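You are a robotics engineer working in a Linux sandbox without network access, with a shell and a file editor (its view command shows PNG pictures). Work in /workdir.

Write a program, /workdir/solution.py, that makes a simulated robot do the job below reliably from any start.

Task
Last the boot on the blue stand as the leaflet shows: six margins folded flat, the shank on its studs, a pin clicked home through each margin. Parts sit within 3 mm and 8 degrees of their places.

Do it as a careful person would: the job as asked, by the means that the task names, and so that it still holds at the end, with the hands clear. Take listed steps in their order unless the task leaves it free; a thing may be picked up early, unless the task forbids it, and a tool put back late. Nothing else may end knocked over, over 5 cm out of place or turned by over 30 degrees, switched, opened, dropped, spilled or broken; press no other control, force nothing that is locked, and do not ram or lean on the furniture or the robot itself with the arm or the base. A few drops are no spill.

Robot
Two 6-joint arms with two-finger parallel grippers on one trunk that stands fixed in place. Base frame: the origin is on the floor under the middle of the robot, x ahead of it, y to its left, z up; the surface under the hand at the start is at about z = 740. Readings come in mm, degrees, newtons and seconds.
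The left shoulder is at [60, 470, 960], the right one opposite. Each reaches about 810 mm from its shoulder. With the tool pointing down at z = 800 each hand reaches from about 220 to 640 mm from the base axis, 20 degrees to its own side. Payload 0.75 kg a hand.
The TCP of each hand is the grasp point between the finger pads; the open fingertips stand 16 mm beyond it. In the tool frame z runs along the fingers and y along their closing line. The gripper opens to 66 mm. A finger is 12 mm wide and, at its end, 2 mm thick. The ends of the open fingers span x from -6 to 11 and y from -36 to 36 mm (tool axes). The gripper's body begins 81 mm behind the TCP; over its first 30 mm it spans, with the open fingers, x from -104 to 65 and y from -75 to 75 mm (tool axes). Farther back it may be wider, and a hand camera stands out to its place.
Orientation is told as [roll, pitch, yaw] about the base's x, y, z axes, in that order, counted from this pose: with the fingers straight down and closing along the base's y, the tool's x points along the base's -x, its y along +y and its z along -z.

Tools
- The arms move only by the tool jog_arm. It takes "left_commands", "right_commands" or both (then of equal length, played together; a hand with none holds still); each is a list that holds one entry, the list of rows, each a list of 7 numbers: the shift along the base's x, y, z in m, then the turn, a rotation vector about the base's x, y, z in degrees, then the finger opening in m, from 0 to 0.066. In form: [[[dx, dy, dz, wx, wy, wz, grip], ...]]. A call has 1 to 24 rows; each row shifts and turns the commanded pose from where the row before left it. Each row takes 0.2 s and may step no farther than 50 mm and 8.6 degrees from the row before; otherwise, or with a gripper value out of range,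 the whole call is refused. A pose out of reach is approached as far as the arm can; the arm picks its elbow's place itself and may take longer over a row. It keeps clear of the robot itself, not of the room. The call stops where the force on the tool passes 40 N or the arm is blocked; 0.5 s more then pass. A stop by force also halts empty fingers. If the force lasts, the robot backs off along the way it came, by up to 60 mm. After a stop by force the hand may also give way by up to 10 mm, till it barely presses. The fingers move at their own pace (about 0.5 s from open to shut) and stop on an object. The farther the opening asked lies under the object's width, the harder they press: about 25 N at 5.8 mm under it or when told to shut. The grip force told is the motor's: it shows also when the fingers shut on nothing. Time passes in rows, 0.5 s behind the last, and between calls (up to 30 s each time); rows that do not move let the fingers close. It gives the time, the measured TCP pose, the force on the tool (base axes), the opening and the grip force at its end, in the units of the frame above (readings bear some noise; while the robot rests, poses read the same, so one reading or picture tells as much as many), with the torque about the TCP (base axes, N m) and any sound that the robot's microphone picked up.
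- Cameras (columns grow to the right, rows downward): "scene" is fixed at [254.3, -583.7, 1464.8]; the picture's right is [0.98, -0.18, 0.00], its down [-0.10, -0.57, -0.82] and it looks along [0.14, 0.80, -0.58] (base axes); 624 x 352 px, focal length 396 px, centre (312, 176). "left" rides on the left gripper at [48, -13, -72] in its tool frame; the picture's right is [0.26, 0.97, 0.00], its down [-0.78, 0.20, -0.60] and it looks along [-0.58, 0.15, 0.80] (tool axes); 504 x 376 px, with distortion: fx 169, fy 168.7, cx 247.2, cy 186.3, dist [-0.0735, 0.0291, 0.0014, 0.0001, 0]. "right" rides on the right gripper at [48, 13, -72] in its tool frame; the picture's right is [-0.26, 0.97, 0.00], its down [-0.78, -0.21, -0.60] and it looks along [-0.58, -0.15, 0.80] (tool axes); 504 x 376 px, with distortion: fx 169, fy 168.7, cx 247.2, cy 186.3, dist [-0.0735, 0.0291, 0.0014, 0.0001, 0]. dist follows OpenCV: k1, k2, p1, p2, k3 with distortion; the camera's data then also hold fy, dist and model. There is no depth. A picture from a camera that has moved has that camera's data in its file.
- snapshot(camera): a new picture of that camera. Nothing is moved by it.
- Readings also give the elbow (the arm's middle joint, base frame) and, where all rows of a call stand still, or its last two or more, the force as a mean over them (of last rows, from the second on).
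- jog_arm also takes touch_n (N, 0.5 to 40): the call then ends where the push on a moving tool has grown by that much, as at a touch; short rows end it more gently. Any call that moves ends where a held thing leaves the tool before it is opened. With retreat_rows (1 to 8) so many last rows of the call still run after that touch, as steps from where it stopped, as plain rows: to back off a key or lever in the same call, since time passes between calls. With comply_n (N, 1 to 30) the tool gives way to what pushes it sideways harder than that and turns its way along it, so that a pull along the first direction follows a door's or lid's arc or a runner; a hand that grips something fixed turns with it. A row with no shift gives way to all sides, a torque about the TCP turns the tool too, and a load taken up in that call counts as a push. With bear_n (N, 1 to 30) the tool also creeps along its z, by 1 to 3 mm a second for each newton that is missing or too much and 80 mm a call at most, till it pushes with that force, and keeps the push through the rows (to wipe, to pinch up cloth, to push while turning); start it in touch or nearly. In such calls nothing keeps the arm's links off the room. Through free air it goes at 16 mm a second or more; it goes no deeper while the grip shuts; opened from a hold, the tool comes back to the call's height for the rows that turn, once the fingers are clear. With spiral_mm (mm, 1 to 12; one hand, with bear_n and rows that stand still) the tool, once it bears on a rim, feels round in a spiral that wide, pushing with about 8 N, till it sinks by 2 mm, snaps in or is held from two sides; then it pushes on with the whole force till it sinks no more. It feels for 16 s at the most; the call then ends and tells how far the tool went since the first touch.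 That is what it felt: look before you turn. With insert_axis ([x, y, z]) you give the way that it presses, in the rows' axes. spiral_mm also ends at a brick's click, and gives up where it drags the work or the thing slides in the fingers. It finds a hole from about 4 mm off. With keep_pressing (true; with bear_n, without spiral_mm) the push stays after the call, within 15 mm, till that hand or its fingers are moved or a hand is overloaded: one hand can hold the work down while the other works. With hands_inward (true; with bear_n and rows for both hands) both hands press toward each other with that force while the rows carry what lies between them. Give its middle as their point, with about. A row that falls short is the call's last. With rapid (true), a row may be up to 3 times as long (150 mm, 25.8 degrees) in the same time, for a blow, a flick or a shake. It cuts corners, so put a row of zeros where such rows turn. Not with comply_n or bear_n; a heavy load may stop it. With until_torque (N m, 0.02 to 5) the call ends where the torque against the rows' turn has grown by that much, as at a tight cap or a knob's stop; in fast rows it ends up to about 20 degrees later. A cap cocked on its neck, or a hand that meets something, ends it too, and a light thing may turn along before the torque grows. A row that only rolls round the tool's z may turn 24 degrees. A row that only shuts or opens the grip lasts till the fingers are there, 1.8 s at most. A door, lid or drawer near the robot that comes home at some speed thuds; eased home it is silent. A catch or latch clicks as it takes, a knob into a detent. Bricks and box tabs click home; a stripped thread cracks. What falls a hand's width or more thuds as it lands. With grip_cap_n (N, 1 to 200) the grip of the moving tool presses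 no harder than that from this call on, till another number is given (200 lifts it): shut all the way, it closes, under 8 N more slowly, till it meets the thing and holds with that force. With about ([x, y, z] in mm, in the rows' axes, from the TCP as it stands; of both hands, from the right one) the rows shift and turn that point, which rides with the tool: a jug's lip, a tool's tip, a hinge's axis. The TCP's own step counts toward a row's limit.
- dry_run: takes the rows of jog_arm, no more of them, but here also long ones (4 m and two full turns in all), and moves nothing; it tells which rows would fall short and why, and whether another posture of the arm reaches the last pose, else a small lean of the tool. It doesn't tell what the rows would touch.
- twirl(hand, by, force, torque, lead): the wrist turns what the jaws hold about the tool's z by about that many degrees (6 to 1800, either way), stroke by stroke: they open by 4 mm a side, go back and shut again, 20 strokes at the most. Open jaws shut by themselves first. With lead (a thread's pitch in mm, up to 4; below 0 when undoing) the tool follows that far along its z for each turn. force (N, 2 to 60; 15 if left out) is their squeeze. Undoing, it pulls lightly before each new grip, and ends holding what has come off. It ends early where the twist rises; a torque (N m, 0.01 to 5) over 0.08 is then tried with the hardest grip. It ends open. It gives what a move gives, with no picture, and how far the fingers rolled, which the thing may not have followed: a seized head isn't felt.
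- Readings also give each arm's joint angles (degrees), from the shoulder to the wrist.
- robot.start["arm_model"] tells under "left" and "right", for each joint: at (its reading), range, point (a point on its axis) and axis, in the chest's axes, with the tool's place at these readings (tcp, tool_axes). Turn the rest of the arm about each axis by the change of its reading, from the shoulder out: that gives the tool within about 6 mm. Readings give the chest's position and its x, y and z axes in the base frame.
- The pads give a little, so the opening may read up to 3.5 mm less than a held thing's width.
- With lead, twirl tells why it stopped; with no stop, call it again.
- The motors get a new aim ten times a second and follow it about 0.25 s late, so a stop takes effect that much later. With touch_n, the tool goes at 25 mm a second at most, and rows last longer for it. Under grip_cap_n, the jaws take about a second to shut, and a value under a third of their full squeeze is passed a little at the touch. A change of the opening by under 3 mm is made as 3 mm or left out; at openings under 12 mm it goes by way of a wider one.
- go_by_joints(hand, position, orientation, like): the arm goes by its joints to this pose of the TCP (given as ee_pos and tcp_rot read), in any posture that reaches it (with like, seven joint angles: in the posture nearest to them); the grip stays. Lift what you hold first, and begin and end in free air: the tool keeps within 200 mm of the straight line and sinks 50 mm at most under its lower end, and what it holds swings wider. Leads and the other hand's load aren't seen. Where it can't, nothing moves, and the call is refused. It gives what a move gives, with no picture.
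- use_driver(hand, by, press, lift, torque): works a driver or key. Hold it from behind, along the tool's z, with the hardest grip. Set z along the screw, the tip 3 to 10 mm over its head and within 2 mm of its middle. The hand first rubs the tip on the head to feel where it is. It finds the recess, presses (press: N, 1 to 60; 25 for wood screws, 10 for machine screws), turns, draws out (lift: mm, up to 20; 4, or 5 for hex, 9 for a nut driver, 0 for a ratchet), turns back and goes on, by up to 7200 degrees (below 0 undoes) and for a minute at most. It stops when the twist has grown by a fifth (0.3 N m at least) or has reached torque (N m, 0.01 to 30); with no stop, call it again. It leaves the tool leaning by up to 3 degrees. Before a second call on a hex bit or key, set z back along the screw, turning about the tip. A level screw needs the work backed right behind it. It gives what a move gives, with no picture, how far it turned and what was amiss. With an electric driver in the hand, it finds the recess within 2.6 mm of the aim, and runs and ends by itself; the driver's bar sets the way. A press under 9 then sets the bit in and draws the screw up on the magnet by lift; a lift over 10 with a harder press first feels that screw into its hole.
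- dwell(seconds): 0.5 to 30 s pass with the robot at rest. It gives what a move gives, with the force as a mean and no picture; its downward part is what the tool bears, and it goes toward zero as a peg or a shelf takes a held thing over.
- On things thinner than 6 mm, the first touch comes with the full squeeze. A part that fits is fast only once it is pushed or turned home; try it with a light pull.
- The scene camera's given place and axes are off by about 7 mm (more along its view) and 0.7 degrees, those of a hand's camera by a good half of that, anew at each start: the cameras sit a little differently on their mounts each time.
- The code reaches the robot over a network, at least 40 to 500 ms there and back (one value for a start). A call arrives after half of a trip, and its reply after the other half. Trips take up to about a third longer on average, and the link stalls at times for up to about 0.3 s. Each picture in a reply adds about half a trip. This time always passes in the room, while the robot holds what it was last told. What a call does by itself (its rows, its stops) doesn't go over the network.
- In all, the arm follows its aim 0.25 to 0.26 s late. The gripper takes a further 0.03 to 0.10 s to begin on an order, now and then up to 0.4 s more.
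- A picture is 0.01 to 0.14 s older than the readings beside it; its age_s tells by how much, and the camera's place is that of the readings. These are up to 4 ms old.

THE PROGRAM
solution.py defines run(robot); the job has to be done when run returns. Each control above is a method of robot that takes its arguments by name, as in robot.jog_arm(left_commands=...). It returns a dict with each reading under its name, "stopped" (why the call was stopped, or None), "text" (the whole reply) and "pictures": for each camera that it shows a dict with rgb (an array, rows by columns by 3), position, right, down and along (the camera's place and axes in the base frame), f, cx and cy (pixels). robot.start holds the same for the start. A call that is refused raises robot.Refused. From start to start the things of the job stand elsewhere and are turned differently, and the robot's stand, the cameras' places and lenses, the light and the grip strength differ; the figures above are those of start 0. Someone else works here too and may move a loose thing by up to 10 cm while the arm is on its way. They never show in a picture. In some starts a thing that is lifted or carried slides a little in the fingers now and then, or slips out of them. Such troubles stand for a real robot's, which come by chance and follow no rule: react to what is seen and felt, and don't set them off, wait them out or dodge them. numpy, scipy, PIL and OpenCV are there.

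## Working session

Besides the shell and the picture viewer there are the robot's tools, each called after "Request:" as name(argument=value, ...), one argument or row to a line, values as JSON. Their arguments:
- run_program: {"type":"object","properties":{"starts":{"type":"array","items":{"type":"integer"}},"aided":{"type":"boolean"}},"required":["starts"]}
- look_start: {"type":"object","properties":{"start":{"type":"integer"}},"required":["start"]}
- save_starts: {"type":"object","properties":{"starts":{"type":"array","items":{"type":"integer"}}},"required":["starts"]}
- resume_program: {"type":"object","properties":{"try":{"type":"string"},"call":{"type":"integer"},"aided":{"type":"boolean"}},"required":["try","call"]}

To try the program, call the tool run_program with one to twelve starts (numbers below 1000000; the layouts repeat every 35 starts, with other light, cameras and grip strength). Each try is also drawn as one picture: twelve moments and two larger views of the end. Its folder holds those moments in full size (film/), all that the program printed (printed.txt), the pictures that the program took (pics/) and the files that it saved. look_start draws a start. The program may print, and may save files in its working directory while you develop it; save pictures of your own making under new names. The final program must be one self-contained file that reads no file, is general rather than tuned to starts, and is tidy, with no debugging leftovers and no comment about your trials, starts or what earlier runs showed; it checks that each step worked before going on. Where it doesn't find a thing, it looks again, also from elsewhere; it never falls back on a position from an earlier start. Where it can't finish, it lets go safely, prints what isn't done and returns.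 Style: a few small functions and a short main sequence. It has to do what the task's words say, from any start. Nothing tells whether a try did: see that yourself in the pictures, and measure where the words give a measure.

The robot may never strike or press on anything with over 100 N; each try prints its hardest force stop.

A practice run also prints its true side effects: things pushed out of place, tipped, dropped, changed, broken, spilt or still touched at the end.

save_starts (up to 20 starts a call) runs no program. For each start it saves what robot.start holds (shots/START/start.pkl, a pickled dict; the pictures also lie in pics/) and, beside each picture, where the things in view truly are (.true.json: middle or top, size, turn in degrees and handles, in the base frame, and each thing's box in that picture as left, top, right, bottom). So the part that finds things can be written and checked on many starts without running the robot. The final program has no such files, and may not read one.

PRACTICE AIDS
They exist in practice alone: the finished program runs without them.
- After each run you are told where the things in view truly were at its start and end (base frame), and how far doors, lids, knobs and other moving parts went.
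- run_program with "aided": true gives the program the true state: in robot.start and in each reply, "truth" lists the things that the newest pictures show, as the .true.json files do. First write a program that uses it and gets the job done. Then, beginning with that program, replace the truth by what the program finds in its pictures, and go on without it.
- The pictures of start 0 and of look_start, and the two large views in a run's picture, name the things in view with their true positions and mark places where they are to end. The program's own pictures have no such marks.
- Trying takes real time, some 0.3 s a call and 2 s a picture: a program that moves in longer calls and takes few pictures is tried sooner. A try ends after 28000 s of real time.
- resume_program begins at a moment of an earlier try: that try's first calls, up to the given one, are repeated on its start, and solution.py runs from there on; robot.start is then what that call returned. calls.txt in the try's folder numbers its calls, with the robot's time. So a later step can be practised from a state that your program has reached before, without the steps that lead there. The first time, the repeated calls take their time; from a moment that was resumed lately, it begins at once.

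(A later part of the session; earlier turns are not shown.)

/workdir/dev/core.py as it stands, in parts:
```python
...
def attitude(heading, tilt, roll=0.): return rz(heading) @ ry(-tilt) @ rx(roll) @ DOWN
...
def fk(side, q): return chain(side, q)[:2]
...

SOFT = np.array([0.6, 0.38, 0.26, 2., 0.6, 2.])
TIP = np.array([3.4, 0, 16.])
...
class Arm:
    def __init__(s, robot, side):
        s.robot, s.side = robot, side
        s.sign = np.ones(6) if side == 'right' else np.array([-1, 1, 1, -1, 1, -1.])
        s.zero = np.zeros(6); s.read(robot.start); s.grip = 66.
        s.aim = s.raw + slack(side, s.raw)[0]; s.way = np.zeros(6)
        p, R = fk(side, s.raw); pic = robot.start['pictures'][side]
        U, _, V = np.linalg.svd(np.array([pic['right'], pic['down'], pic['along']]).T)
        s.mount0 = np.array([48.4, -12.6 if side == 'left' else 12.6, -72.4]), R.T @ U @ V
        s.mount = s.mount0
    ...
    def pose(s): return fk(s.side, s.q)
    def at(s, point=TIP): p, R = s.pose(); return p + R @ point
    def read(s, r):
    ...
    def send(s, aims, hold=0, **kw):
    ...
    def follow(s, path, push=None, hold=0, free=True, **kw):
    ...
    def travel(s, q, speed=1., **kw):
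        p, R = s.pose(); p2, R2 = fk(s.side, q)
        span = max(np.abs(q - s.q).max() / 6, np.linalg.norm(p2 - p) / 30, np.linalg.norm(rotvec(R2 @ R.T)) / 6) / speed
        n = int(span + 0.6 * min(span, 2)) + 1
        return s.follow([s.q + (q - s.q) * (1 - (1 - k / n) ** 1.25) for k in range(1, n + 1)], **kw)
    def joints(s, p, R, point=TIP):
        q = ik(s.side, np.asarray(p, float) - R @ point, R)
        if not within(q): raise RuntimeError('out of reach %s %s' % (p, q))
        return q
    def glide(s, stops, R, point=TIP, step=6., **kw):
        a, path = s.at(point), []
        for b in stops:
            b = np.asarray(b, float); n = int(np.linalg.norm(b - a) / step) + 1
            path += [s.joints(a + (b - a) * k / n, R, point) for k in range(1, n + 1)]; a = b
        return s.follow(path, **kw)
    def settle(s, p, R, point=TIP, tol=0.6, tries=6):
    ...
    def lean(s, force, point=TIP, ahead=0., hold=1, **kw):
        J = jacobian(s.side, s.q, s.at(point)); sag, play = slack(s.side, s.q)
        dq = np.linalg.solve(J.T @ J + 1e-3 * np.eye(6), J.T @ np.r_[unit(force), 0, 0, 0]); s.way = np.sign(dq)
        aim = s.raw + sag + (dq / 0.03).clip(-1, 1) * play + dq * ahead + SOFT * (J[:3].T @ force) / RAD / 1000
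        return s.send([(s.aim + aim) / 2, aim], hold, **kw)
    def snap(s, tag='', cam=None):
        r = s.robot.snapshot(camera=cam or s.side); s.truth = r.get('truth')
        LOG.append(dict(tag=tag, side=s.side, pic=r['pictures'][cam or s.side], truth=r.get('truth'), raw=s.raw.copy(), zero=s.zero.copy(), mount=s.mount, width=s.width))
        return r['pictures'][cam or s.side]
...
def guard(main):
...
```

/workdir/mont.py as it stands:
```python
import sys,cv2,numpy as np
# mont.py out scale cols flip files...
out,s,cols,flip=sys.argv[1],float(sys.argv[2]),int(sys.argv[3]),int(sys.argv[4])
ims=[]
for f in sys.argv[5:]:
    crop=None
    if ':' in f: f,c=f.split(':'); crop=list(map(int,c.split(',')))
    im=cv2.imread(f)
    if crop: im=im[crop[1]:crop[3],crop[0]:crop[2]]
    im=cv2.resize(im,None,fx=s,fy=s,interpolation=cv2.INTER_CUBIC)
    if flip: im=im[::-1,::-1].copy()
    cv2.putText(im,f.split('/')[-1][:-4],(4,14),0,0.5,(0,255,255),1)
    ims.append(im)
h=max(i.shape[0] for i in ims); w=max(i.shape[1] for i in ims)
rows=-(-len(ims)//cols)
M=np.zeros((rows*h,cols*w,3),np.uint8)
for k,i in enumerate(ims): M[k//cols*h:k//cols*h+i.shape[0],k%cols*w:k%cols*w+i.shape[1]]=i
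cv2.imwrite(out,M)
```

View /workdir/v/a.png

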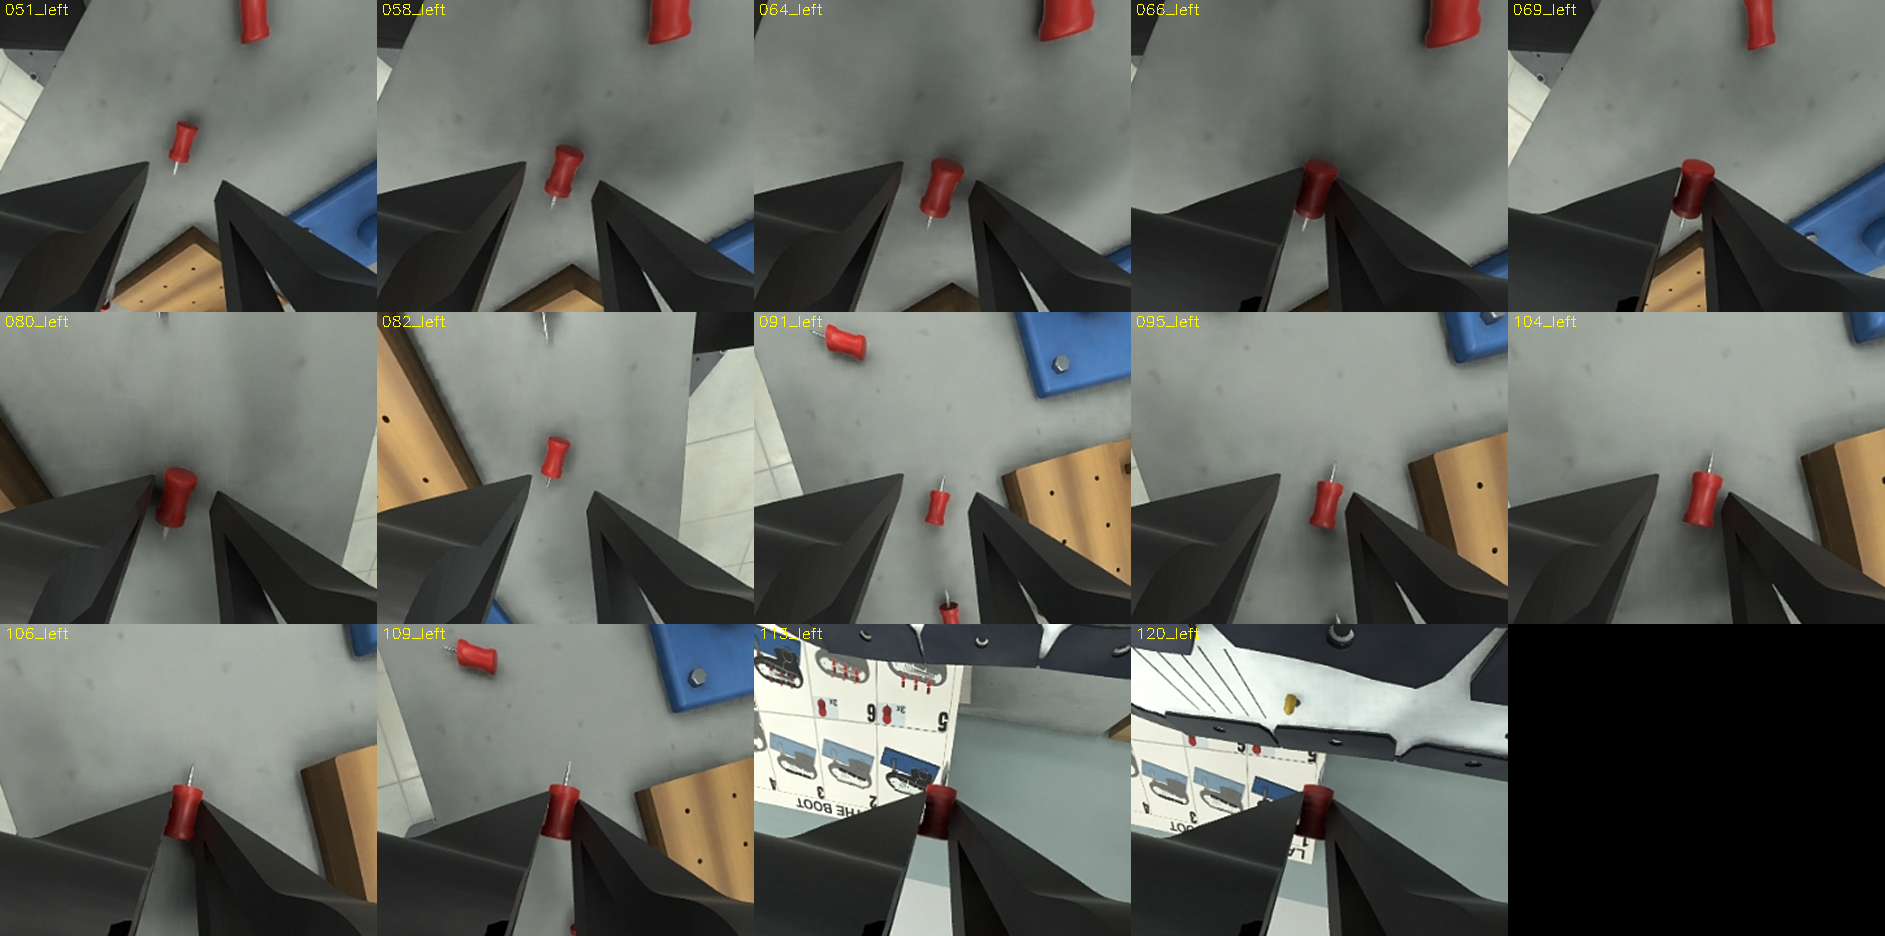

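View /workdir/runs/008_start0/film.png

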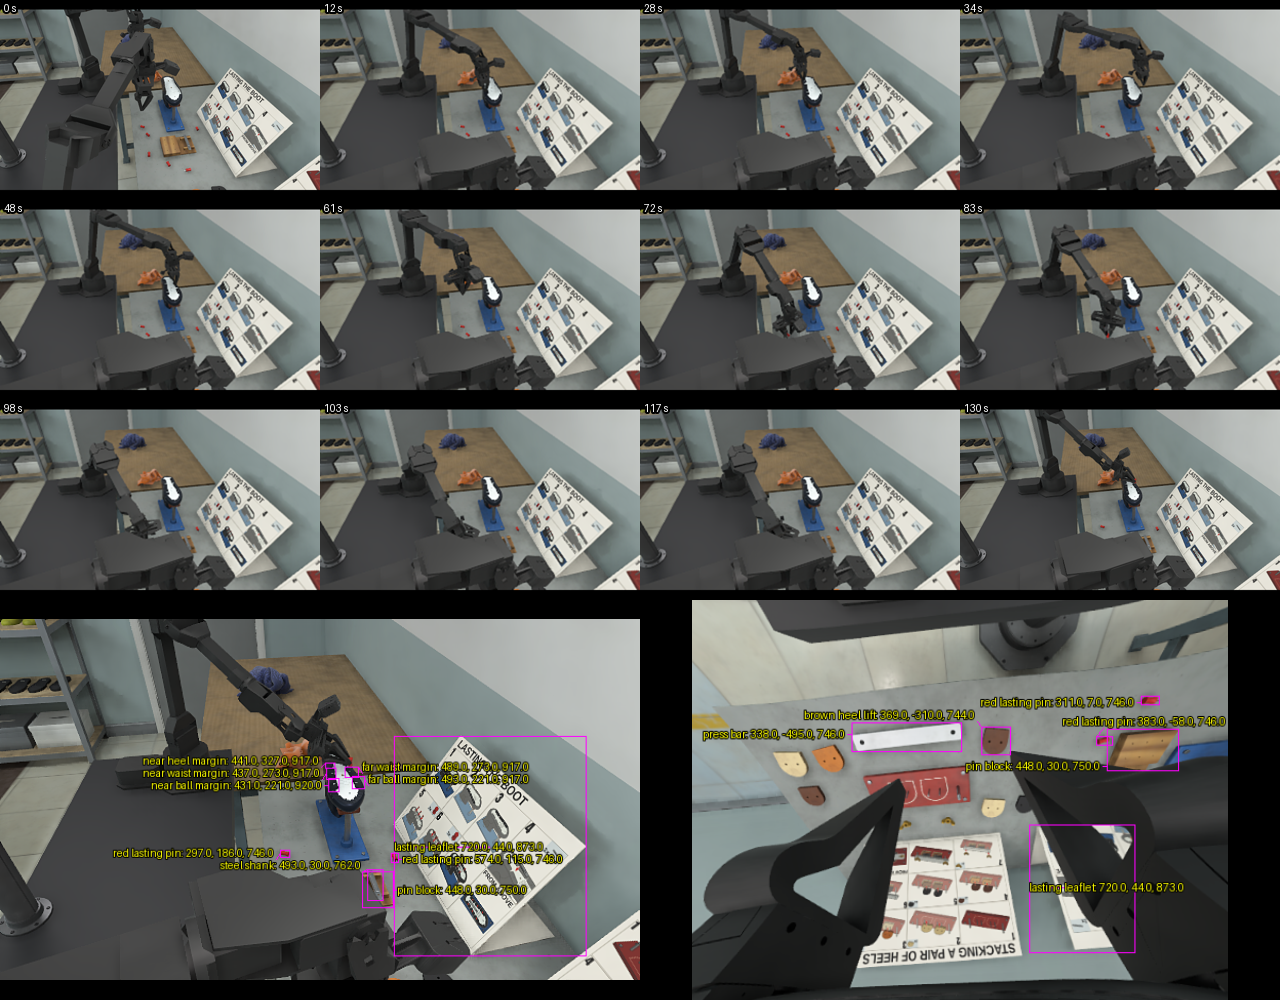

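```bash
cd /workdir && python - <<'EOF'
import sys; sys.path.insert(0,'/workdir/dev')
from core import *
LOG,M=pickle.load(open('runs/008_start0/log.pkl','rb'))
z=np.array([-0.9, 0.35, -0.26, 2.65, -1.32, 0.67])
for k,(s,aim,raw,tq,f,c) in enumerate(M):
    if k>38:
        p,R=fk('left',raw+z); print(k,c,p+R@TIP,aim-raw,tq,f)
print(LOG[0]['truth'][1])
EOF
```

```text
39 64.2 [323.32 124.15 788.92] [ 0.11 -0.09  0.41 -0.01 -0.52 -0.02] [ 0.29 -1.89 -1.44 -0.01  0.46  0.  ] [ 2.4 -1.9  5.7]
40 64.9 [324.65 122.52 791.11] [ 0.11  0.05 -0.52  0.11  0.34 -0.02] [ 0.05 -1.79  2.3   0.04 -0.38  0.05] [-10.   13.1   1.4]
41 66.8 [323.67 122.23 756.33] [ 0.12  0.36  0.15  0.06 -0.04  0.12] [-0.22 -1.82 -1.68 -0.12  0.44 -0.08] [ 2.4 -4.1  5.3]
42 67.6 [323.53 122.22 753.93] [ 0.2  -0.11  0.57 -0.09 -0.38 -0.06] [-0.05 -2.23 -1.93 -0.14  0.47 -0.11] [ 2.8 -4.1  6.3]
43 68.3 [323.66 122.29 754.82] [ 0.21  0.04 -0.61 -0.15  0.4  -0.03] [-0.71 -1.72  2.16  0.   -0.44 -0.  ] [-10.9  11.2   2.5]
44 69.1 [323.86 121.99 755.03] [ 0.19  0.02 -0.53 -0.15  0.36 -0.03] [-0.21 -1.84  1.57 -0.01 -0.45 -0.02] [-8.5  9.9  2.8]
45 69.9 [323.64 122.45 755.13] [ 0.18  0.01 -0.49 -0.16  0.24  0.18] [-0.2  -1.58  2.02 -0.01 -0.47  0.01] [-9.4 11.2  2.1]
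46 71.3 [323.4  123.38 741.03] [-0.14 -0.01  0.52  0.09 -0.73  0.01] [-0.   -1.72 -0.51 -0.13  0.48 -0.09] [-0.4  0.2  5. ]
47 72.1 [325.08 121.04 742.32] [-0.1   0.1  -0.31  0.09 -0.21 -0.17] [-0.02 -2.08  2.11  0.08 -0.11  0.04] [-9.4 12.1  4.5]
48 72.9 [325.18 121.04 742.12] [-0.11  0.07  0.64  0.08 -0.21  0.04] [ 0.14 -2.06 -1.82  0.02 -0.12  0.02] [ 2.5 -2.6  4.4]
49 73.6 [323.73 122.84 741.02] [-0.1   0.06  0.3   0.08  0.28  0.29] [-0.11 -2.37 -1.27  0.01 -0.61  0.02] [-0.8  0.6  4. ]
50 75.1 [320.17 121.61 740.88] [ 0.26  0.07  0.28  0.39  0.04 -0.09] [-0.59 -2.88 -3.16 -0.11  0.22 -0.06] [ 4.3 -8.   7. ]
51 77.6 [324.18 124.02 790.01] [ 0.06 -2.1  -0.56  0.03  0.13  0.28] [ 0.26  3.94  2.43 -0.14 -0.42 -0.11] [ -1.2   2.  -10.2]
52 82.7 [322.    78.64 781.11] [ 0.1  -0.05 -0.22 -0.82 -0.72  0.29] [ 0.48 -2.19  2.15  0.12 -0.41  0.1 ] [-9.5 15.7  2.3]
53 84.4 [322.36  77.46 749.3 ] [ 0.23  0.08 -0.42 -0.31 -0.59  0.4 ] [-0.13 -2.05  1.84 -0.03  0.44 -0.04] [-8.2 11.1  5.1]
54 85.2 [322.24  77.75 747.81] [ 0.17  0.    0.23 -0.27 -0.15  0.18] [-0.39 -1.18 -1.68 -0.02  0.33 -0.06] [ 3.  -5.9  3.3]
55 86.0 [322.67  77.83 749.48] [ 0.1   0.01 -0.38 -0.22 -0.22  0.14] [-0.05 -2.3   2.07 -0.04 -0.43 -0.01] [-10.5  14.6   3.7]
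56 86.7 [323.37  76.74 749.7 ] [ 0.1   0.01  0.52 -0.18 -0.38  0.13] [-0.63 -1.57 -1.66 -0.03  0.45 -0.04] [ 2.2 -5.5  4.4]
57 87.5 [322.97  77.54 748.6 ] [ 0.08 -0.    0.3  -0.16 -0.19  0.16] [-0.09 -1.49 -1.02  0.01  0.47 -0.02] [ 1.4 -2.3  4.2]
58 88.7 [322.86  77.5  741.  ] [ 0.2   0.01  0.44 -0.35 -0.33  0.31] [-0.22 -2.97 -1.7  -0.03  0.41 -0.01] [ 1.  -2.2  7.2]
59 90.0 [323.7   77.59 740.89] [-0.06  0.03  0.4   0.13 -0.18 -0.29] [-0.71 -2.52 -0.36  0.12  0.05  0.06] [-3.7  2.8  5.5]
60 92.5 [324.59  76.75 789.17] [-0.12 -2.49 -0.12 -0.18  0.18  0.25] [ 0.12  4.33  2.66 -0.09 -0.47 -0.01] [ -1.6   2.6 -10.5]
61 100.2 [321.88  81.12 795.51] [-0.31 -1.23  1.88  0.33 -2.24 -0.59] [ 0.54 -2.42  1.52 -0.13 -0.34 -0.03] [-7.2 20.   3.5]
62 100.9 [320.82  82.25 792.91] [-0.21 -2.56  0.62  0.22 -0.63 -0.73] [ 0.27  4.25 -1.31 -0.13  0.4   0.02] [ 10.  -23.6  -6.8]
63 101.7 [320.06  81.32 794.99] [-0.01 -2.17 -0.73  0.05  0.21 -0.02] [ 0.4   4.2   2.   -0.15 -0.35  0.03] [ 0.7  0.7 -8.4]
64 102.5 [320.69  80.52 795.09] [ 0.22 -2.18  0.45 -0.31 -0.33 -0.11] [-0.22  3.88 -1.4   0.12  0.44  0.01] [  9.  -23.4  -6. ]
65 103.2 [320.14  81.05 793.63] [ 0.17 -2.2   0.33 -0.09 -0.21  0.19] [-0.09  3.65 -1.46  0.09  0.45 -0.01] [  9.  -22.9  -5.6]
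66 105.1 [319.99  80.62 758.48] [ 0.22  0.04 -0.44  0.19 -0.37 -0.18] [ 0.33 -2.05  2.24 -0.16  0.45  0.04] [-7.9 19.8  5.6]
67 105.9 [319.71  81.36 755.55] [ 0.25 -0.03 -0.03  0.14  0.25 -0.08] [-0.46 -1.62 -1.55 -0.07  0.4   0.05] [ 1.6 -6.8  3.4]
68 106.6 [321.12  81.1  757.8 ] [ 0.08 -0.01 -0.51  0.3   0.33 -0.11] [-0.31 -2.34  1.86 -0.13 -0.46  0.02] [-9.  20.8  4.7]
69 108.1 [321.1   81.05 744.99] [-0.02  0.02 -0.27 -0.07 -0.53 -0.34] [-0.35 -2.57  1.37  0.1   0.45  0.07] [-7.2 15.3  6.8]
70 108.9 [321.41  80.37 744.57] [-0.01  0.04  0.46 -0.33 -0.18  0.09] [-0.74 -3.75 -3.96 -0.15  0.52  0.06] [  5.1 -16.8   6.7]
71 109.6 [321.42  80.47 744.58] [-0.    0.04  0.48 -0.3  -0.23 -0.05] [-0.94 -3.2  -3.05 -0.11  0.03  0.09] [  2.7 -11.    5.3]
72 110.4 [321.15  80.56 744.63] [ 0.1   0.04  0.41 -0.44 -0.24  0.25] [ 0.26 -4.02 -5.14 -0.15  0.54  0.09] [  9.7 -23.1   6.7]
73 111.2 [321.06  80.62 744.61] [ 0.1   0.16  0.28 -0.25 -0.04  0.  ] [ 0.05 -3.72 -4.62 -0.01  0.35  0.01] [  8.1 -19.9   6. ]
74 112.0 [320.97  80.7  744.61] [ 0.12  0.09  0.44 -0.27 -0.18 -0.03] [-0.17 -3.92 -4.53 -0.07  0.43  0.04] [  7.3 -19.2   6.6]
75 112.7 [320.96  80.69 744.62] [ 0.12  0.05  0.46 -0.25 -0.31 -0.02] [ 0.06 -4.59 -4.94 -0.11  0.48  0.04] [  7.9 -19.8   7.9]
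76 114.2 [317.9   82.18 744.47] [ 0.27  0.11  0.14  0.18 -0.63 -0.21] [-1.   -4.16 -3.03  0.18  0.35 -0.04] [ 1.4 -8.7  7.7]
77 116.7 [317.69  85.6  789.45] [-0.02 -2.4  -1.28  0.49  0.23 -0.  ] [-0.35  4.22  2.61  0.09 -0.46 -0.05] [-2.3  4.6 -8.8]
78 119.9 [330.19 118.97 999.92] [ 0.37 -2.51  1.26 -0.53 -0.59 -0.05] [-0.49  4.01 -1.31  0.16 -0.38  0.07] [ 12.3 -17.2   2.3]
79 124.2 [491.45 272.45 989.13] [ 0.48 -1.53  0.36 -0.26 -0.86  0.74] [-0.41  2.63 -1.99 -0.07  0.49 -0.06] [12.  -9.8  0.1]
80 126.5 [491.35 273.56 945.6 ] [-0.18  0.57 -0.03 -1.97  0.75  2.11] [-0.23 -0.91 -1.08 -0.07 -0.49 -0.07] [ 1.4 -0.4  3.9]
81 127.2 [492.81 273.5  944.75] [-0.07  0.15 -0.35  1.58 -0.06 -1.63] [-0.02 -2.16  2.07  0.01 -0.22  0.02] [-11.7   7.1   2.2]
82 128.0 [492.63 272.12 944.73] [ 0.15 -1.63  0.48  0.13 -0.16 -0.28] [-0.25  2.29 -2.15 -0.06  0.39 -0.05] [11.6 -8.7 -2.4]
83 128.8 [492.98 273.4  945.  ] [-0.2  -1.57  0.4  -0.14  0.11  0.03] [ 0.18  2.09 -2.22 -0.06 -0.44 -0.05] [13.1 -5.5 -1.4]
84 129.5 [492.9 273.5 945. ] [-0.3  -1.54  0.42  0.09  0.31 -0.08] [ 0.19  2.36 -1.89 -0.07 -0.43 -0.06] [12.7 -5.3 -2.5]
85 130.3 [491.78 272.51 944.52] [-0.02 -1.52  0.3   0.1   0.05  0.13] [-0.02  2.74 -2.02 -0.07 -0.44 -0.07] [13.7 -6.7 -3.2]
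{'name': 'red lasting pin', 'centre': [311.0, 7.0, 746.0], 'size': [12.0, 12.0, 32.0], 'yaw': 82.0, 'tilt': 90, 'foot_top_z': [740.0, 752.0]}
```

```bash
cd /workdir && python - <<'EOF'
import re
s=open('dev/core.py').read()
s=s.replace("""        p, R = fk(side, s.raw); pic = robot.start['pictures'][side]
""","""        p, R = fk(side, s.raw); pic = robot.start['pictures'].get(side) or robot.snapshot(camera=side)['pictures'][side]
""").replace("SOFT = np.array([0.6, 0.38, 0.26, 2., 0.6, 2.])","SOFT = np.array([0.5, 0.26, 0.15, 1., 0.3, 1.])")
open('dev/core.py','w').write(s)
EOF
cat > dev/e6.py <<'EOF'
def pins(A): return [(t['centre'], t['tilt']) for t in A.truth if 'pin' in t['name'] and 'block' not in t['name'] and t['centre'][2] > 800]
def main(robot):
    try: print(len(pickle.load(open('/workdir/runs/008_start0/log.pkl', 'rb'))[1]))
    except Exception as e: print('no read', e)
    L = Arm(robot, 'left'); L.aim = L.raw + [-0.02, -1.52, 0.3, 0.1, 0.05, 0.13]; L.grip = 0
    L.zero = np.array([-0.9, 0.35, -0.26, 2.65, -1.32, 0.67]); B = np.array([467.45, 276, 916])
    axis = np.array([0.82, 0, 0.574]); tip = np.array([21.59, 0, 26.91]) - 3.6 * axis
    R = attitude(15, 55); H = B + [24.1, 0.1, 2.0]
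    L.travel(L.joints(H + [0, 0, 15], R, tip)); print(L.q)
    for off in ([0, 0], [2, 0], [-2, 0], [0, 2], [0, -2], [3, 0], [-3, 0], [0, 0]):
        A = H + [*off, 0]
        L.glide([A + [0, 0, 3]], R, tip, step=3); n = L.settle(A + [0, 0, 2], R, tip, 0.4); L.snap('over'); print('off', off, n, L.at(tip) - H, L.force, pins(L))
        for z in (0, -2, -4, -6):
            L.follow([L.joints(A + [0, 0, z], R, tip)], free=False); print('  ', z, L.at(tip) - H, L.force, L.torque, L.aim - L.raw)
        L.snap('in'); print(pins(L))
        L.glide([L.at(tip) + [0, 0, 12]], R, tip, step=3); print('  up', L.at(tip) - H)
run = guard(main)
EOF
cat dev/core.py dev/e6.py > solution.py
```

```text
(no output)
```

Request:
resume_program(
  try="008_start0",
  call=100,
  aided=true,
)

```text
start 0: the program ran to its end; ended at 206 s after 99 calls; force stops 0; side effects: lasting pin3 is still touched; picture: runs/009_start0/film.png
truly, at the start (base frame, mm): steel shank middle [493.0, 30.0, 762.0], turned -90.0 degrees; red lasting pin middle [311.0, 7.0, 746.0], turned 82.0 degrees; red lasting pin middle [574.0, 115.0, 746.0], turned -91.0 degrees; red lasting pin middle [383.0, -58.0, 746.0], turned 104.0 degrees; red lasting pin middle [324.0, 117.0, 746.0], turned -60.0 degrees; red lasting pin middle [454.0, -105.0, 746.0], turned -177.0 degrees; red lasting pin middle [297.0, 186.0, 746.0], turned 150.0 degrees; near waist margin middle [430.0, 274.0, 926.0], turned to 75.9 degrees (shut 0.0, open 80.0); near heel margin middle [434.0, 327.0, 926.0], turned to 77.1 degrees (shut 0.0, open 80.0); near ball margin middle [424.0, 221.0, 926.0], turned to 77.9 degrees (shut 0.0, open 80.0); far waist margin middle [496.0, 274.0, 926.0], turned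 to 74.1 degrees (shut 0.0, open 80.0); far heel margin middle [492.0, 327.0, 926.0], turned to 74.5 degrees (shut 0.0, open 80.0); far ball margin middle [500.0, 221.0, 926.0], turned to 76.6 degrees (shut 0.0, open 80.0); pin block middle [448.0, 30.0, 750.0], turned -90.0 degrees; orange heel lift middle [460.0, -220.0, 744.0], turned -88.0 degrees; brown heel lift middle [369.0, -310.0, 744.0], turned -100.0 degrees
truly, at the end (base frame, mm): steel shank middle [493.0, 30.0, 762.0], turned -90.0 degrees; red lasting pin middle [311.0, 7.0, 746.0], turned 82.0 degrees; red lasting pin middle [574.0, 115.0, 746.0], turned -91.0 degrees; red lasting pin middle [383.0, -58.0, 746.0], turned 104.0 degrees; red lasting pin middle [487.0, 273.0, 942.0], turned -158.0 degrees; red lasting pin middle [297.0, 186.0, 746.0], turned 150.0 degrees; far waist margin middle [489.0, 273.0, 918.0], turned to 0.0 degrees (shut 0.0, open 80.0); near waist margin middle [437.0, 273.0, 917.0], turned to -0.0 degrees (shut 0.0, open 80.0); far ball margin middle [493.0, 221.0, 917.0], turned to -0.0 degrees (shut 0.0, open 80.0); far heel margin middle [486.0, 327.0, 918.0], turned to 3.0 degrees (shut 0.0, open 80.0); near heel margin middle [441.0, 327.0, 917.0], turned to -0.0 degrees (shut 0.0, open 80.0); near ball margin middle [431.0, 221.0, 920.0], turned to 12.8 degrees (shut 0.0, open 80.0); press bar middle [338.0, -495.0, 746.0], turned -90.0 degrees; pin block middle [448.0, 30.0, 750.0], turned -90.0 degrees; brown heel lift middle [369.0, -310.0, 744.0], turned -100.0 degrees; lasting leaflet middle [720.0, 44.0, 873.0], turned -87.0 degrees
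truly, parts that move: near waist margin turns from 0 (shut) to 80 (open) degrees: 75.9 at the start, -0 to 75.9 on the way, -0 at the end; near heel margin turns from 0 (shut) to 80 (open) degrees: 77.1 at the start, -0 to 77.1 on the way, -0 at the end; near ball margin turns from 0 (shut) to 80 (open) degrees: 77.9 at the start, 12.8 to 77.9 on the way, 12.8 at the end; far waist margin turns from 0 (shut) to 80 (open) degrees: 74.1 at the start, -0 to 74.1 on the way, 0 at the end; far heel margin turns from 0 (shut) to 80 (open) degrees: 74.5 at the start, -0 to 74.5 on the way, 3 at the end; far ball margin turns from 0 (shut) to 80 (open) degrees: 76.6 at the start, -0 to 76.6 on the way, -0 at the end
, 0] 1 [ 0.28 -0.01  1.98] [ 1.  -3.1  6. ] [([487.0, 275.0, 935.0], 1)]
   0 [0.48 0.72 0.19] [ 2.5 -0.8  5.5] [ 0.11 -1.81 -1.86 -0.15 -0.45 -0.08] [-0.27  0.22  0.32  0.11  0.36 -0.25]
   -2 [ 0.38 -0.2  -1.13] [ 2.4 -0.7  5.6] [ 0.22 -1.84 -1.84 -0.14 -0.31 -0.09] [-0.13  0.24  0.38  0.04  0.36 -0.32]
   -4 [ 0.27 -0.03 -2.26] [ 2.1 -2.8  8.8] [ 0.17 -2.54 -2.48 -0.12  0.5  -0.02] [-0.12  0.36  0.35  0.02 -0.25 -0.71]
   -6 [ 0.29 -0.05 -2.79] [-1.3 -3.2  9.5] [-0.7  -3.03 -2.25 -0.16  0.5  -0.05] [-0.14  0.61  0.26 -0.07 -0.14 -0.75]
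[([487.0, 274.0, 931.0], 1)]
  up [ 0.48 -0.87  8.15]
```

```bash
cd /workdir && cut -c1-250 runs/009_start0/printed.txt; python mont.py v/a.png 3 4 0 $(ls runs/009_start0/pics/*left.png | tail -n 16 | sed 's/$/:190,90,330,200/')
```

```text
86
[ -42.43    9.4   115.31   72.44   46.31 -106.76]
off [0, 0] 5 [0.5  0.16 2.63] [-9.7  8.  -1. ] [([487.0, 274.0, 936.0], 1)]
   0 [ 0.36 -0.63 -0.01] [ 11.  -11.1  -3.2] [-0.    2.89 -1.89 -0.11  0.43 -0.07] [ 0.12 -1.75  0.45  0.21 -0.14 -0.25]
   -2 [ 0.72  0.07 -0.64] [-1.1 -3.9  6.5] [-0.89 -2.01 -1.75 -0.18  0.4  -0.13] [ 0.02  0.36  0.27 -0.15  0.08 -0.05]
   -4 [ 0.65  0.11 -1.04] [ 1.  -1.9  7.3] [-0.08 -2.34 -2.07 -0.13  0.14 -0.09] [-0.22  0.56  0.18 -0.36  0.36 -0.14]
   -6 [ 0.5   0.1  -1.85] [ 3.  -1.3  8. ] [ 0.11 -2.63 -2.58 -0.1  -0.39 -0.06] [-0.15  0.7   0.25 -0.13  0.35 -0.22]
[([487.0, 274.0, 932.0], 1)]
  up [ 0.83 -1.43  9.78]
off [2, 0] 1 [ 1.84 -0.16  1.8 ] [ 0.9 -2.   4.5] [([488.0, 274.0, 935.0], 1)]
   0 [2.46 0.41 0.07] [ 4.1 -0.6  5.4] [ 0.47 -1.68 -2.05 -0.12 -0.5  -0.05] [-0.31  0.27  0.26  0.08  0.56 -0.16]
   -2 [ 2.47  0.94 -1.66] [ 2.5 -1.6  6.4] [ 0.4  -1.87 -1.95 -0.12  0.24 -0.05] [-0.23  0.29 -0.13 -0.66  0.42  0.28]
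   -4 [ 2.43  0.82 -1.96] [-13.4  11.8   2.9] [-0.24 -2.85  2.53  0.1  -0.28  0.11] [-0.23  0.48 -0.69 -0.46  0.31 -0.23]
   -6 [ 2.56  0.8  -1.96] [-10.9   8.    5.8] [-0.62 -3.36  1.13 -0.18 -0.39  0.01] [-0.22  0.66 -0.61  0.32  0.22 -0.63]
[([489.0, 275.0, 932.0], 1)]
  up [2.34 1.63 9.95]
off [-2, 0] 5 [-1.65  1.02  2.52] [-6.4  7.   0.5] [([485.0, 275.0, 936.0], 0)]
   0 [-2.55  1.17  0.65] [ 3.1 -3.9  8.2] [ 0.1  -2.19 -2.65 -0.13  0.46 -0.05] [ 0.22  0.24  0.31  0.2  -0.66 -0.47]
   -2 [-2.28  1.1   0.65] [ 0.8 -2.8  8.4] [-0.12 -2.51 -2.25 -0.13  0.48 -0.04] [ 0.23  0.47  0.29  0.06 -0.69 -0.47]
   -4 [-1.67  1.03 -1.42] [ 2.4 -3.4  7.9] [ 0.05 -2.27 -2.5  -0.01  0.5  -0.03] [ 0.18  0.39  0.33 -0.13 -0.63 -0.43]
   -6 [-1.08  0.82 -2.24] [ 1.3 -2.5 10.7] [ 0.07 -3.42 -2.92  0.03  0.57 -0.03] [ 0.1   0.52  0.41 -0.4  -0.51 -0.54]
[([485.0, 275.0, 931.0], 0)]
  up [-1.22  2.65  8.24]
off [0, 2] 5 [0.1  0.68 3.16] [-12.    8.2   0.9] [([487.0, 275.0, 937.0], 0)]
   0 [ 0.22  2.01 -0.95] [ 0.9 -4.3  6.6] [-0.57 -1.78 -2.02 -0.1   0.43 -0.02] [ 0.07  0.03  0.5   0.48 -0.22 -0.24]
   -2 [ 0.03  0.   -2.01] [ 1.7 -3.3  6.7] [-0.09 -1.91 -2.11 -0.15  0.4  -0.11] [-0.07  0.25  0.21 -0.23  0.25  0.2 ]
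   -4 [ 0.2   0.05 -2.41] [-1.2 -1.8  7.7] [-1.03 -2.8  -1.99 -0.09 -0.43 -0.06] [ 0.18  0.42  0.16 -0.43  0.62  0.4 ]
   -6 [ 0.39  0.01 -2.62] [-1.7 -5.3  9.5] [-1.64 -3.11 -2.64 -0.19  0.07 -0.13] [0.18 0.6  0.39 0.1  0.56 0.31]
[([487.0, 275.0, 931.0], 1)]
  up [ 1.28 -0.23  7.72]
off [0, -2] 1 [-0.24 -2.29  1.87] [-0.7 -2.2  5. ] [([486.0, 272.0, 935.0], 1)]
   0 [ 0.29 -1.7   0.72] [ 1.8 -3.6  6.4] [-0.11 -1.7  -2.02 -0.15  0.47 -0.07] [ 0.03  0.38  0.07 -0.07 -0.01 -0.07]
   -2 [ 0.35 -1.35 -0.01] [-1.1 -1.1  4.8] [-0.2  -1.58 -0.99 -0.11  0.38 -0.06] [-0.3   0.52  0.08  0.28  0.44 -0.57]
   -4 [ 0.31  0.02 -1.45] [0.  0.5 6.1] [ 0.25 -2.2  -1.4   0.09  0.21  0.01] [-0.43  0.74 -0.02 -0.1   0.57 -0.19]
   -6 [ 0.5  -0.17 -2.58] [-12.7   8.8   5.1] [-0.71 -3.36  1.58 -0.11 -0.2  -0.05] [-0.41  0.78 -0.77  0.08  0.47 -0.46]
[([487.0, 274.0, 931.0], 1)]
  up [ 0.8  -1.06  7.71]
off [3, 0] 5 [ 3.18 -0.81  2.43] [-8.2  5.5  0.3] [([490.0, 274.0, 936.0], 1)]
   0 [2.63 0.63 0.7 ] [0.7 0.6 3.7] [-0.06 -1.42 -1.03  0.08 -0.43  0.06] [-0.23  0.5  -0.04 -0.21  0.57  0.28]
   -2 [ 2.62  0.75 -0.44] [-7.6  6.7  3.1] [ 0.26 -2.    1.23 -0.11  0.22 -0.02] [-0.25  0.59 -0.81 -0.21  0.45  0.18]
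   -4 [ 2.71  0.55 -0.64] [-11.6   9.4   3.2] [-0.26 -2.56  2.03 -0.08 -0.13  0.05] [-0.23  0.76 -0.65  0.48  0.34 -0.22]
   -6 [ 2.47 -0.4  -1.64] [-16.8  12.3   5.4] [-0.84 -3.94  2.55 -0.21 -0.39  0.01] [ 0.01  0.72 -0.59  0.55  0.04 -0.3 ]
[([489.0, 274.0, 932.0], 1)]
  up [ 3.2  -1.91  9.67]
off [-3, 0] 5 [-2.72 -0.47  2.77] [-1.   0.1 -8.7] [([484.0, 274.0, 936.0], 1)]
   0 [-1.5  -1.09  4.29] [-4.7  6.1  3.6] [ 0.2  -2.2   0.35 -0.14 -0.51 -0.07] [-0.36  0.75 -0.51  0.03  0.87 -0.17]
   -2 [-1.4  -1.09  1.35] [ 2.4 -0.1  5.8] [ 0.26 -1.96 -1.83  0.06 -0.31  0.03] [-0.17  0.42  0.49 -0.23  0.4  -0.08]
   -4 [-2.05 -0.29  0.31] [ 7.1 -3.5  6.3] [ 0.9  -1.41 -2.87 -0.07  0.16 -0.06] [-0.15  0.64  0.36 -0.5   0.25 -0.15]
   -6 [-1.99 -0.3  -0.2 ] [ 4.3 -1.6  6.6] [ 0.92 -1.86 -2.33  0.18  0.55  0.02] [-0.16  0.87  0.29 -0.93 -0.2   0.22]
[([484.0, 274.0, 933.0], 1)]
  up [-1.78 -2.53 13.39]
off [0, 0] 1 [ 0.28 -0.01  1.98] [ 1.  -3.1  6. ] [([487.0, 275.0, 935.0], 1)]
   0 [0.48 0.72 0.19] [ 2.5 -0.8  5.5] [ 0.11 -1.81 -1.86 -0.15 -0.45 -0.08] [-0.27  0.22  0.32  0.11  0.36 -0.25]
   -2 [ 0.38 -0.2  -1.13] [ 2.4 -0.7  5.6] [ 0.22 -1.84 -1.84 -0.14 -0.31 -0.09] [-0.13  0.24  0.38  0.04  0.36 -0.32]
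   -4 [ 0.27 -0.03 -2.26] [ 2.1 -2.8  8.8] [ 0.17 -2.54 -2.48 -0.12  0.5  -0.02] [-0.12  0.36  0.35  0.02 -0.25 -0.71]
   -6 [ 0.29 -0.05 -2.79] [-1.3 -3.2  9.5] [-0.7  -3.03 -2.25 -0.16  0.5  -0.05] [-0.14  0.61  0.26 -0.07 -0.14 -0.75]
[([487.0, 274.0, 931.0], 1)]
  up [ 0.48 -0.87  8.15]
                                                                                                                                                                                                                                                          
```

View /workdir/v/a.png

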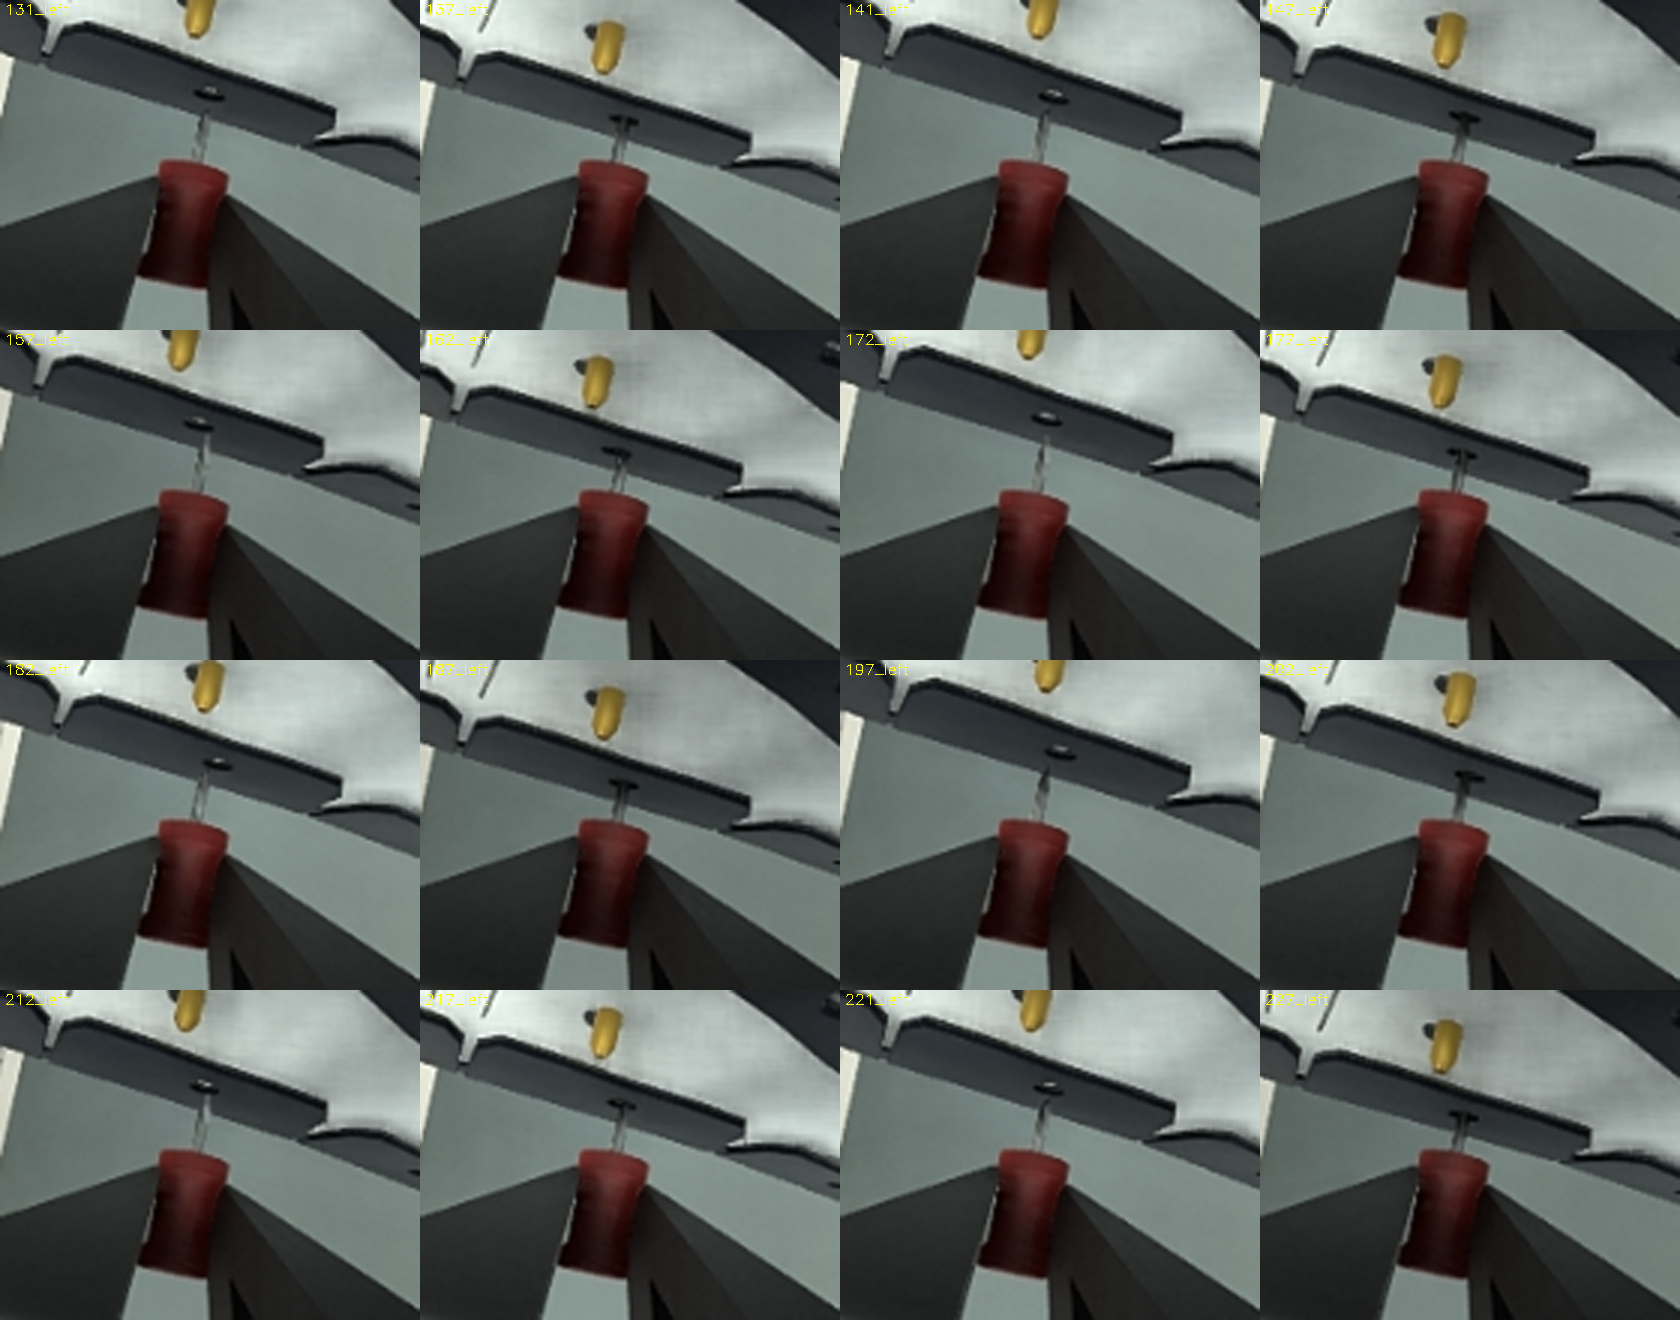

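```bash
cd /workdir && tail -5 runs/009_start0/calls.txt; cat >> dev/core.py <<'EOF'
def revive(robot, side, run, zero):
    A = Arm(robot, side); A.zero = np.array(zero); logs, moves = pickle.load(open('/workdir/runs/%s/log.pkl' % run, 'rb'))
    m = min((m for m in moves if m[0] == side), key=lambda m: abs(m[5] - robot.start['clock'])); A.aim = m[1].copy()
    return A
EOF
cat > dev/e7.py <<'EOF'
def pins(A): return [(t['centre'], t['tilt']) for t in A.truth if 'pin' in t['name'] and 'block' not in t['name'] and t['centre'][2] > 800]
def main(robot):
    L = revive(robot, 'left', '009_start0', [-0.9, 0.35, -0.26, 2.65, -1.32, 0.67]); L.grip = 0
    B = np.array([467.45, 276, 916])
    axis = np.array([0.82, 0, 0.574]); tip = np.array([21.59, 0, 26.91]) - 3.6 * axis
    R = attitude(15, 55); H = B + [24.1, 0.1, 2.0]
    for F in (3, 5, 7, 9, 11, 13, 15, 17, 19, 21, 23, 25, 27, 29):
        r = L.lean(np.array([0, 0, -F]), tip, ahead=0.5); print(F, L.at(tip) - H, L.pose()[1] @ axis, L.force, L.torque, L.aim - L.raw)
        if F % 4 == 1: L.snap('in'); print(pins(L))
        if r['stopped']: break
    print(r['text'])
    L.follow([L.q]); L.grip = 30; L.send([], 3); L.snap('free'); print(pins(L))
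    L.glide([L.at(tip) + [0, 0, 30]], R, tip); L.snap('up'); print(pins(L))
run = guard(main)
EOF
cat dev/core.py dev/e7.py > solution.py
```

```text
195 203.0 s jog_arm
196 203.8 s jog_arm
197 204.6 s jog_arm
198 204.6 s snapshot
199 206.2 s jog_arm
```

Request:
resume_program(
  try="009_start0",
  call=197,
  aided=true,
)

```text
start 0: the program ran to its end; ended at 225 s after 27 calls; force stops 1, the hardest at 51 N; side effects: none; picture: runs/010_start0/film.png
truly, at the start (base frame, mm): steel shank middle [493.0, 30.0, 762.0], turned -90.0 degrees; red lasting pin middle [311.0, 7.0, 746.0], turned 82.0 degrees; red lasting pin middle [574.0, 115.0, 746.0], turned -91.0 degrees; red lasting pin middle [383.0, -58.0, 746.0], turned 104.0 degrees; red lasting pin middle [324.0, 117.0, 746.0], turned -60.0 degrees; red lasting pin middle [454.0, -105.0, 746.0], turned -177.0 degrees; red lasting pin middle [297.0, 186.0, 746.0], turned 150.0 degrees; near waist margin middle [430.0, 274.0, 926.0], turned to 75.9 degrees (shut 0.0, open 80.0); near heel margin middle [434.0, 327.0, 926.0], turned to 77.1 degrees (shut 0.0, open 80.0); near ball margin middle [424.0, 221.0, 926.0], turned to 77.9 degrees (shut 0.0, open 80.0); far waist margin middle [496.0, 274.0, 926.0], turned to 74.1 degrees (shut 0.0, open 80.0); far heel margin middle [492.0, 327.0, 926.0], turned to 74.5 degrees (shut 0.0, open 80.0); far ball margin middle [500.0, 221.0, 926.0], turned to 76.6 degrees (shut 0.0, open 80.0); pin block middle [448.0, 30.0, 750.0], turned -90.0 degrees; orange heel lift middle [460.0, -220.0, 744.0], turned -88.0 degrees; brown heel lift middle [369.0, -310.0, 744.0], turned -100.0 degrees
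truly, at the end (base frame, mm): steel shank middle [493.0, 30.0, 762.0], turned -90.0 degrees; red lasting pin middle [311.0, 7.0, 746.0], turned 82.0 degrees; red lasting pin middle [574.0, 115.0, 746.0], turned -91.0 degrees; red lasting pin middle [383.0, -58.0, 746.0], turned 104.0 degrees; red lasting pin middle [487.0, 274.0, 923.0], turned -160.0 degrees; red lasting pin middle [297.0, 186.0, 746.0], turned 150.0 degrees; far waist margin middle [489.0, 273.0, 917.0], turned to -0.0 degrees (shut 0.0, open 80.0); near waist margin middle [437.0, 273.0, 917.0], turned to -0.0 degrees (shut 0.0, open 80.0); far heel margin middle [486.0, 327.0, 918.0], turned to 3.0 degrees (shut 0.0, open 80.0); far ball margin middle [493.0, 221.0, 917.0], turned to -0.0 degrees (shut 0.0, open 80.0); near heel margin middle [441.0, 327.0, 917.0], turned to -0.0 degrees (shut 0.0, open 80.0); near ball margin middle [431.0, 221.0, 920.0], turned to 12.8 degrees (shut 0.0, open 80.0); press bar middle [338.0, -495.0, 746.0], turned -90.0 degrees; brown heel lift middle [369.0, -310.0, 744.0], turned -100.0 degrees; pin block middle [448.0, 30.0, 750.0], turned -90.0 degrees; lasting leaflet middle [720.0, 44.0, 873.0], turned -87.0 degrees
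truly, parts that move: near waist margin turns from 0 (shut) to 80 (open) degrees: 75.9 at the start, -0 to 75.9 on the way, -0 at the end; near heel margin turns from 0 (shut) to 80 (open) degrees: 77.1 at the start, -0 to 77.1 on the way, -0 at the end; near ball margin turns from 0 (shut) to 80 (open) degrees: 77.9 at the start, 12.8 to 77.9 on the way, 12.8 at the end; far waist margin turns from 0 (shut) to 80 (open) degrees: 74.1 at the start, -0 to 74.1 on the way, -0 at the end; far heel margin turns from 0 (shut) to 80 (open) degrees: 74.5 at the start, 3 to 74.5 on the way, 3 at the end; far ball margin turns from 0 (shut) to 80 (open) degrees: 76.6 at the start, -0 to 76.6 on the way, -0 at the end
-60.0]
chest position: [-0.3, -0.2, 960.0]
chest axes: [[1.0, 0.0, 0.0003], [0.0, 1.0, 0.0004], [-0.0003, -0.0004, 1.0]]
STOP stopped in row 1 (left hand): the force on the tool passed its limit at 51 N (the readings are from after the stop); the commanded pose is now the measured one
TEXT ['stops so far: 1, the hardest at 51 N', 'stopped in row 1 (left hand): the force on the tool passed its limit at 51 N (the readings are from after the stop); the commanded pose is now the measured one']
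[([487.0, 274.0, 923.0], 1)]
TEXT ['stops so far: 1, the hardest at 51 N']
[([487.0, 274.0, 923.0], 1)]
```

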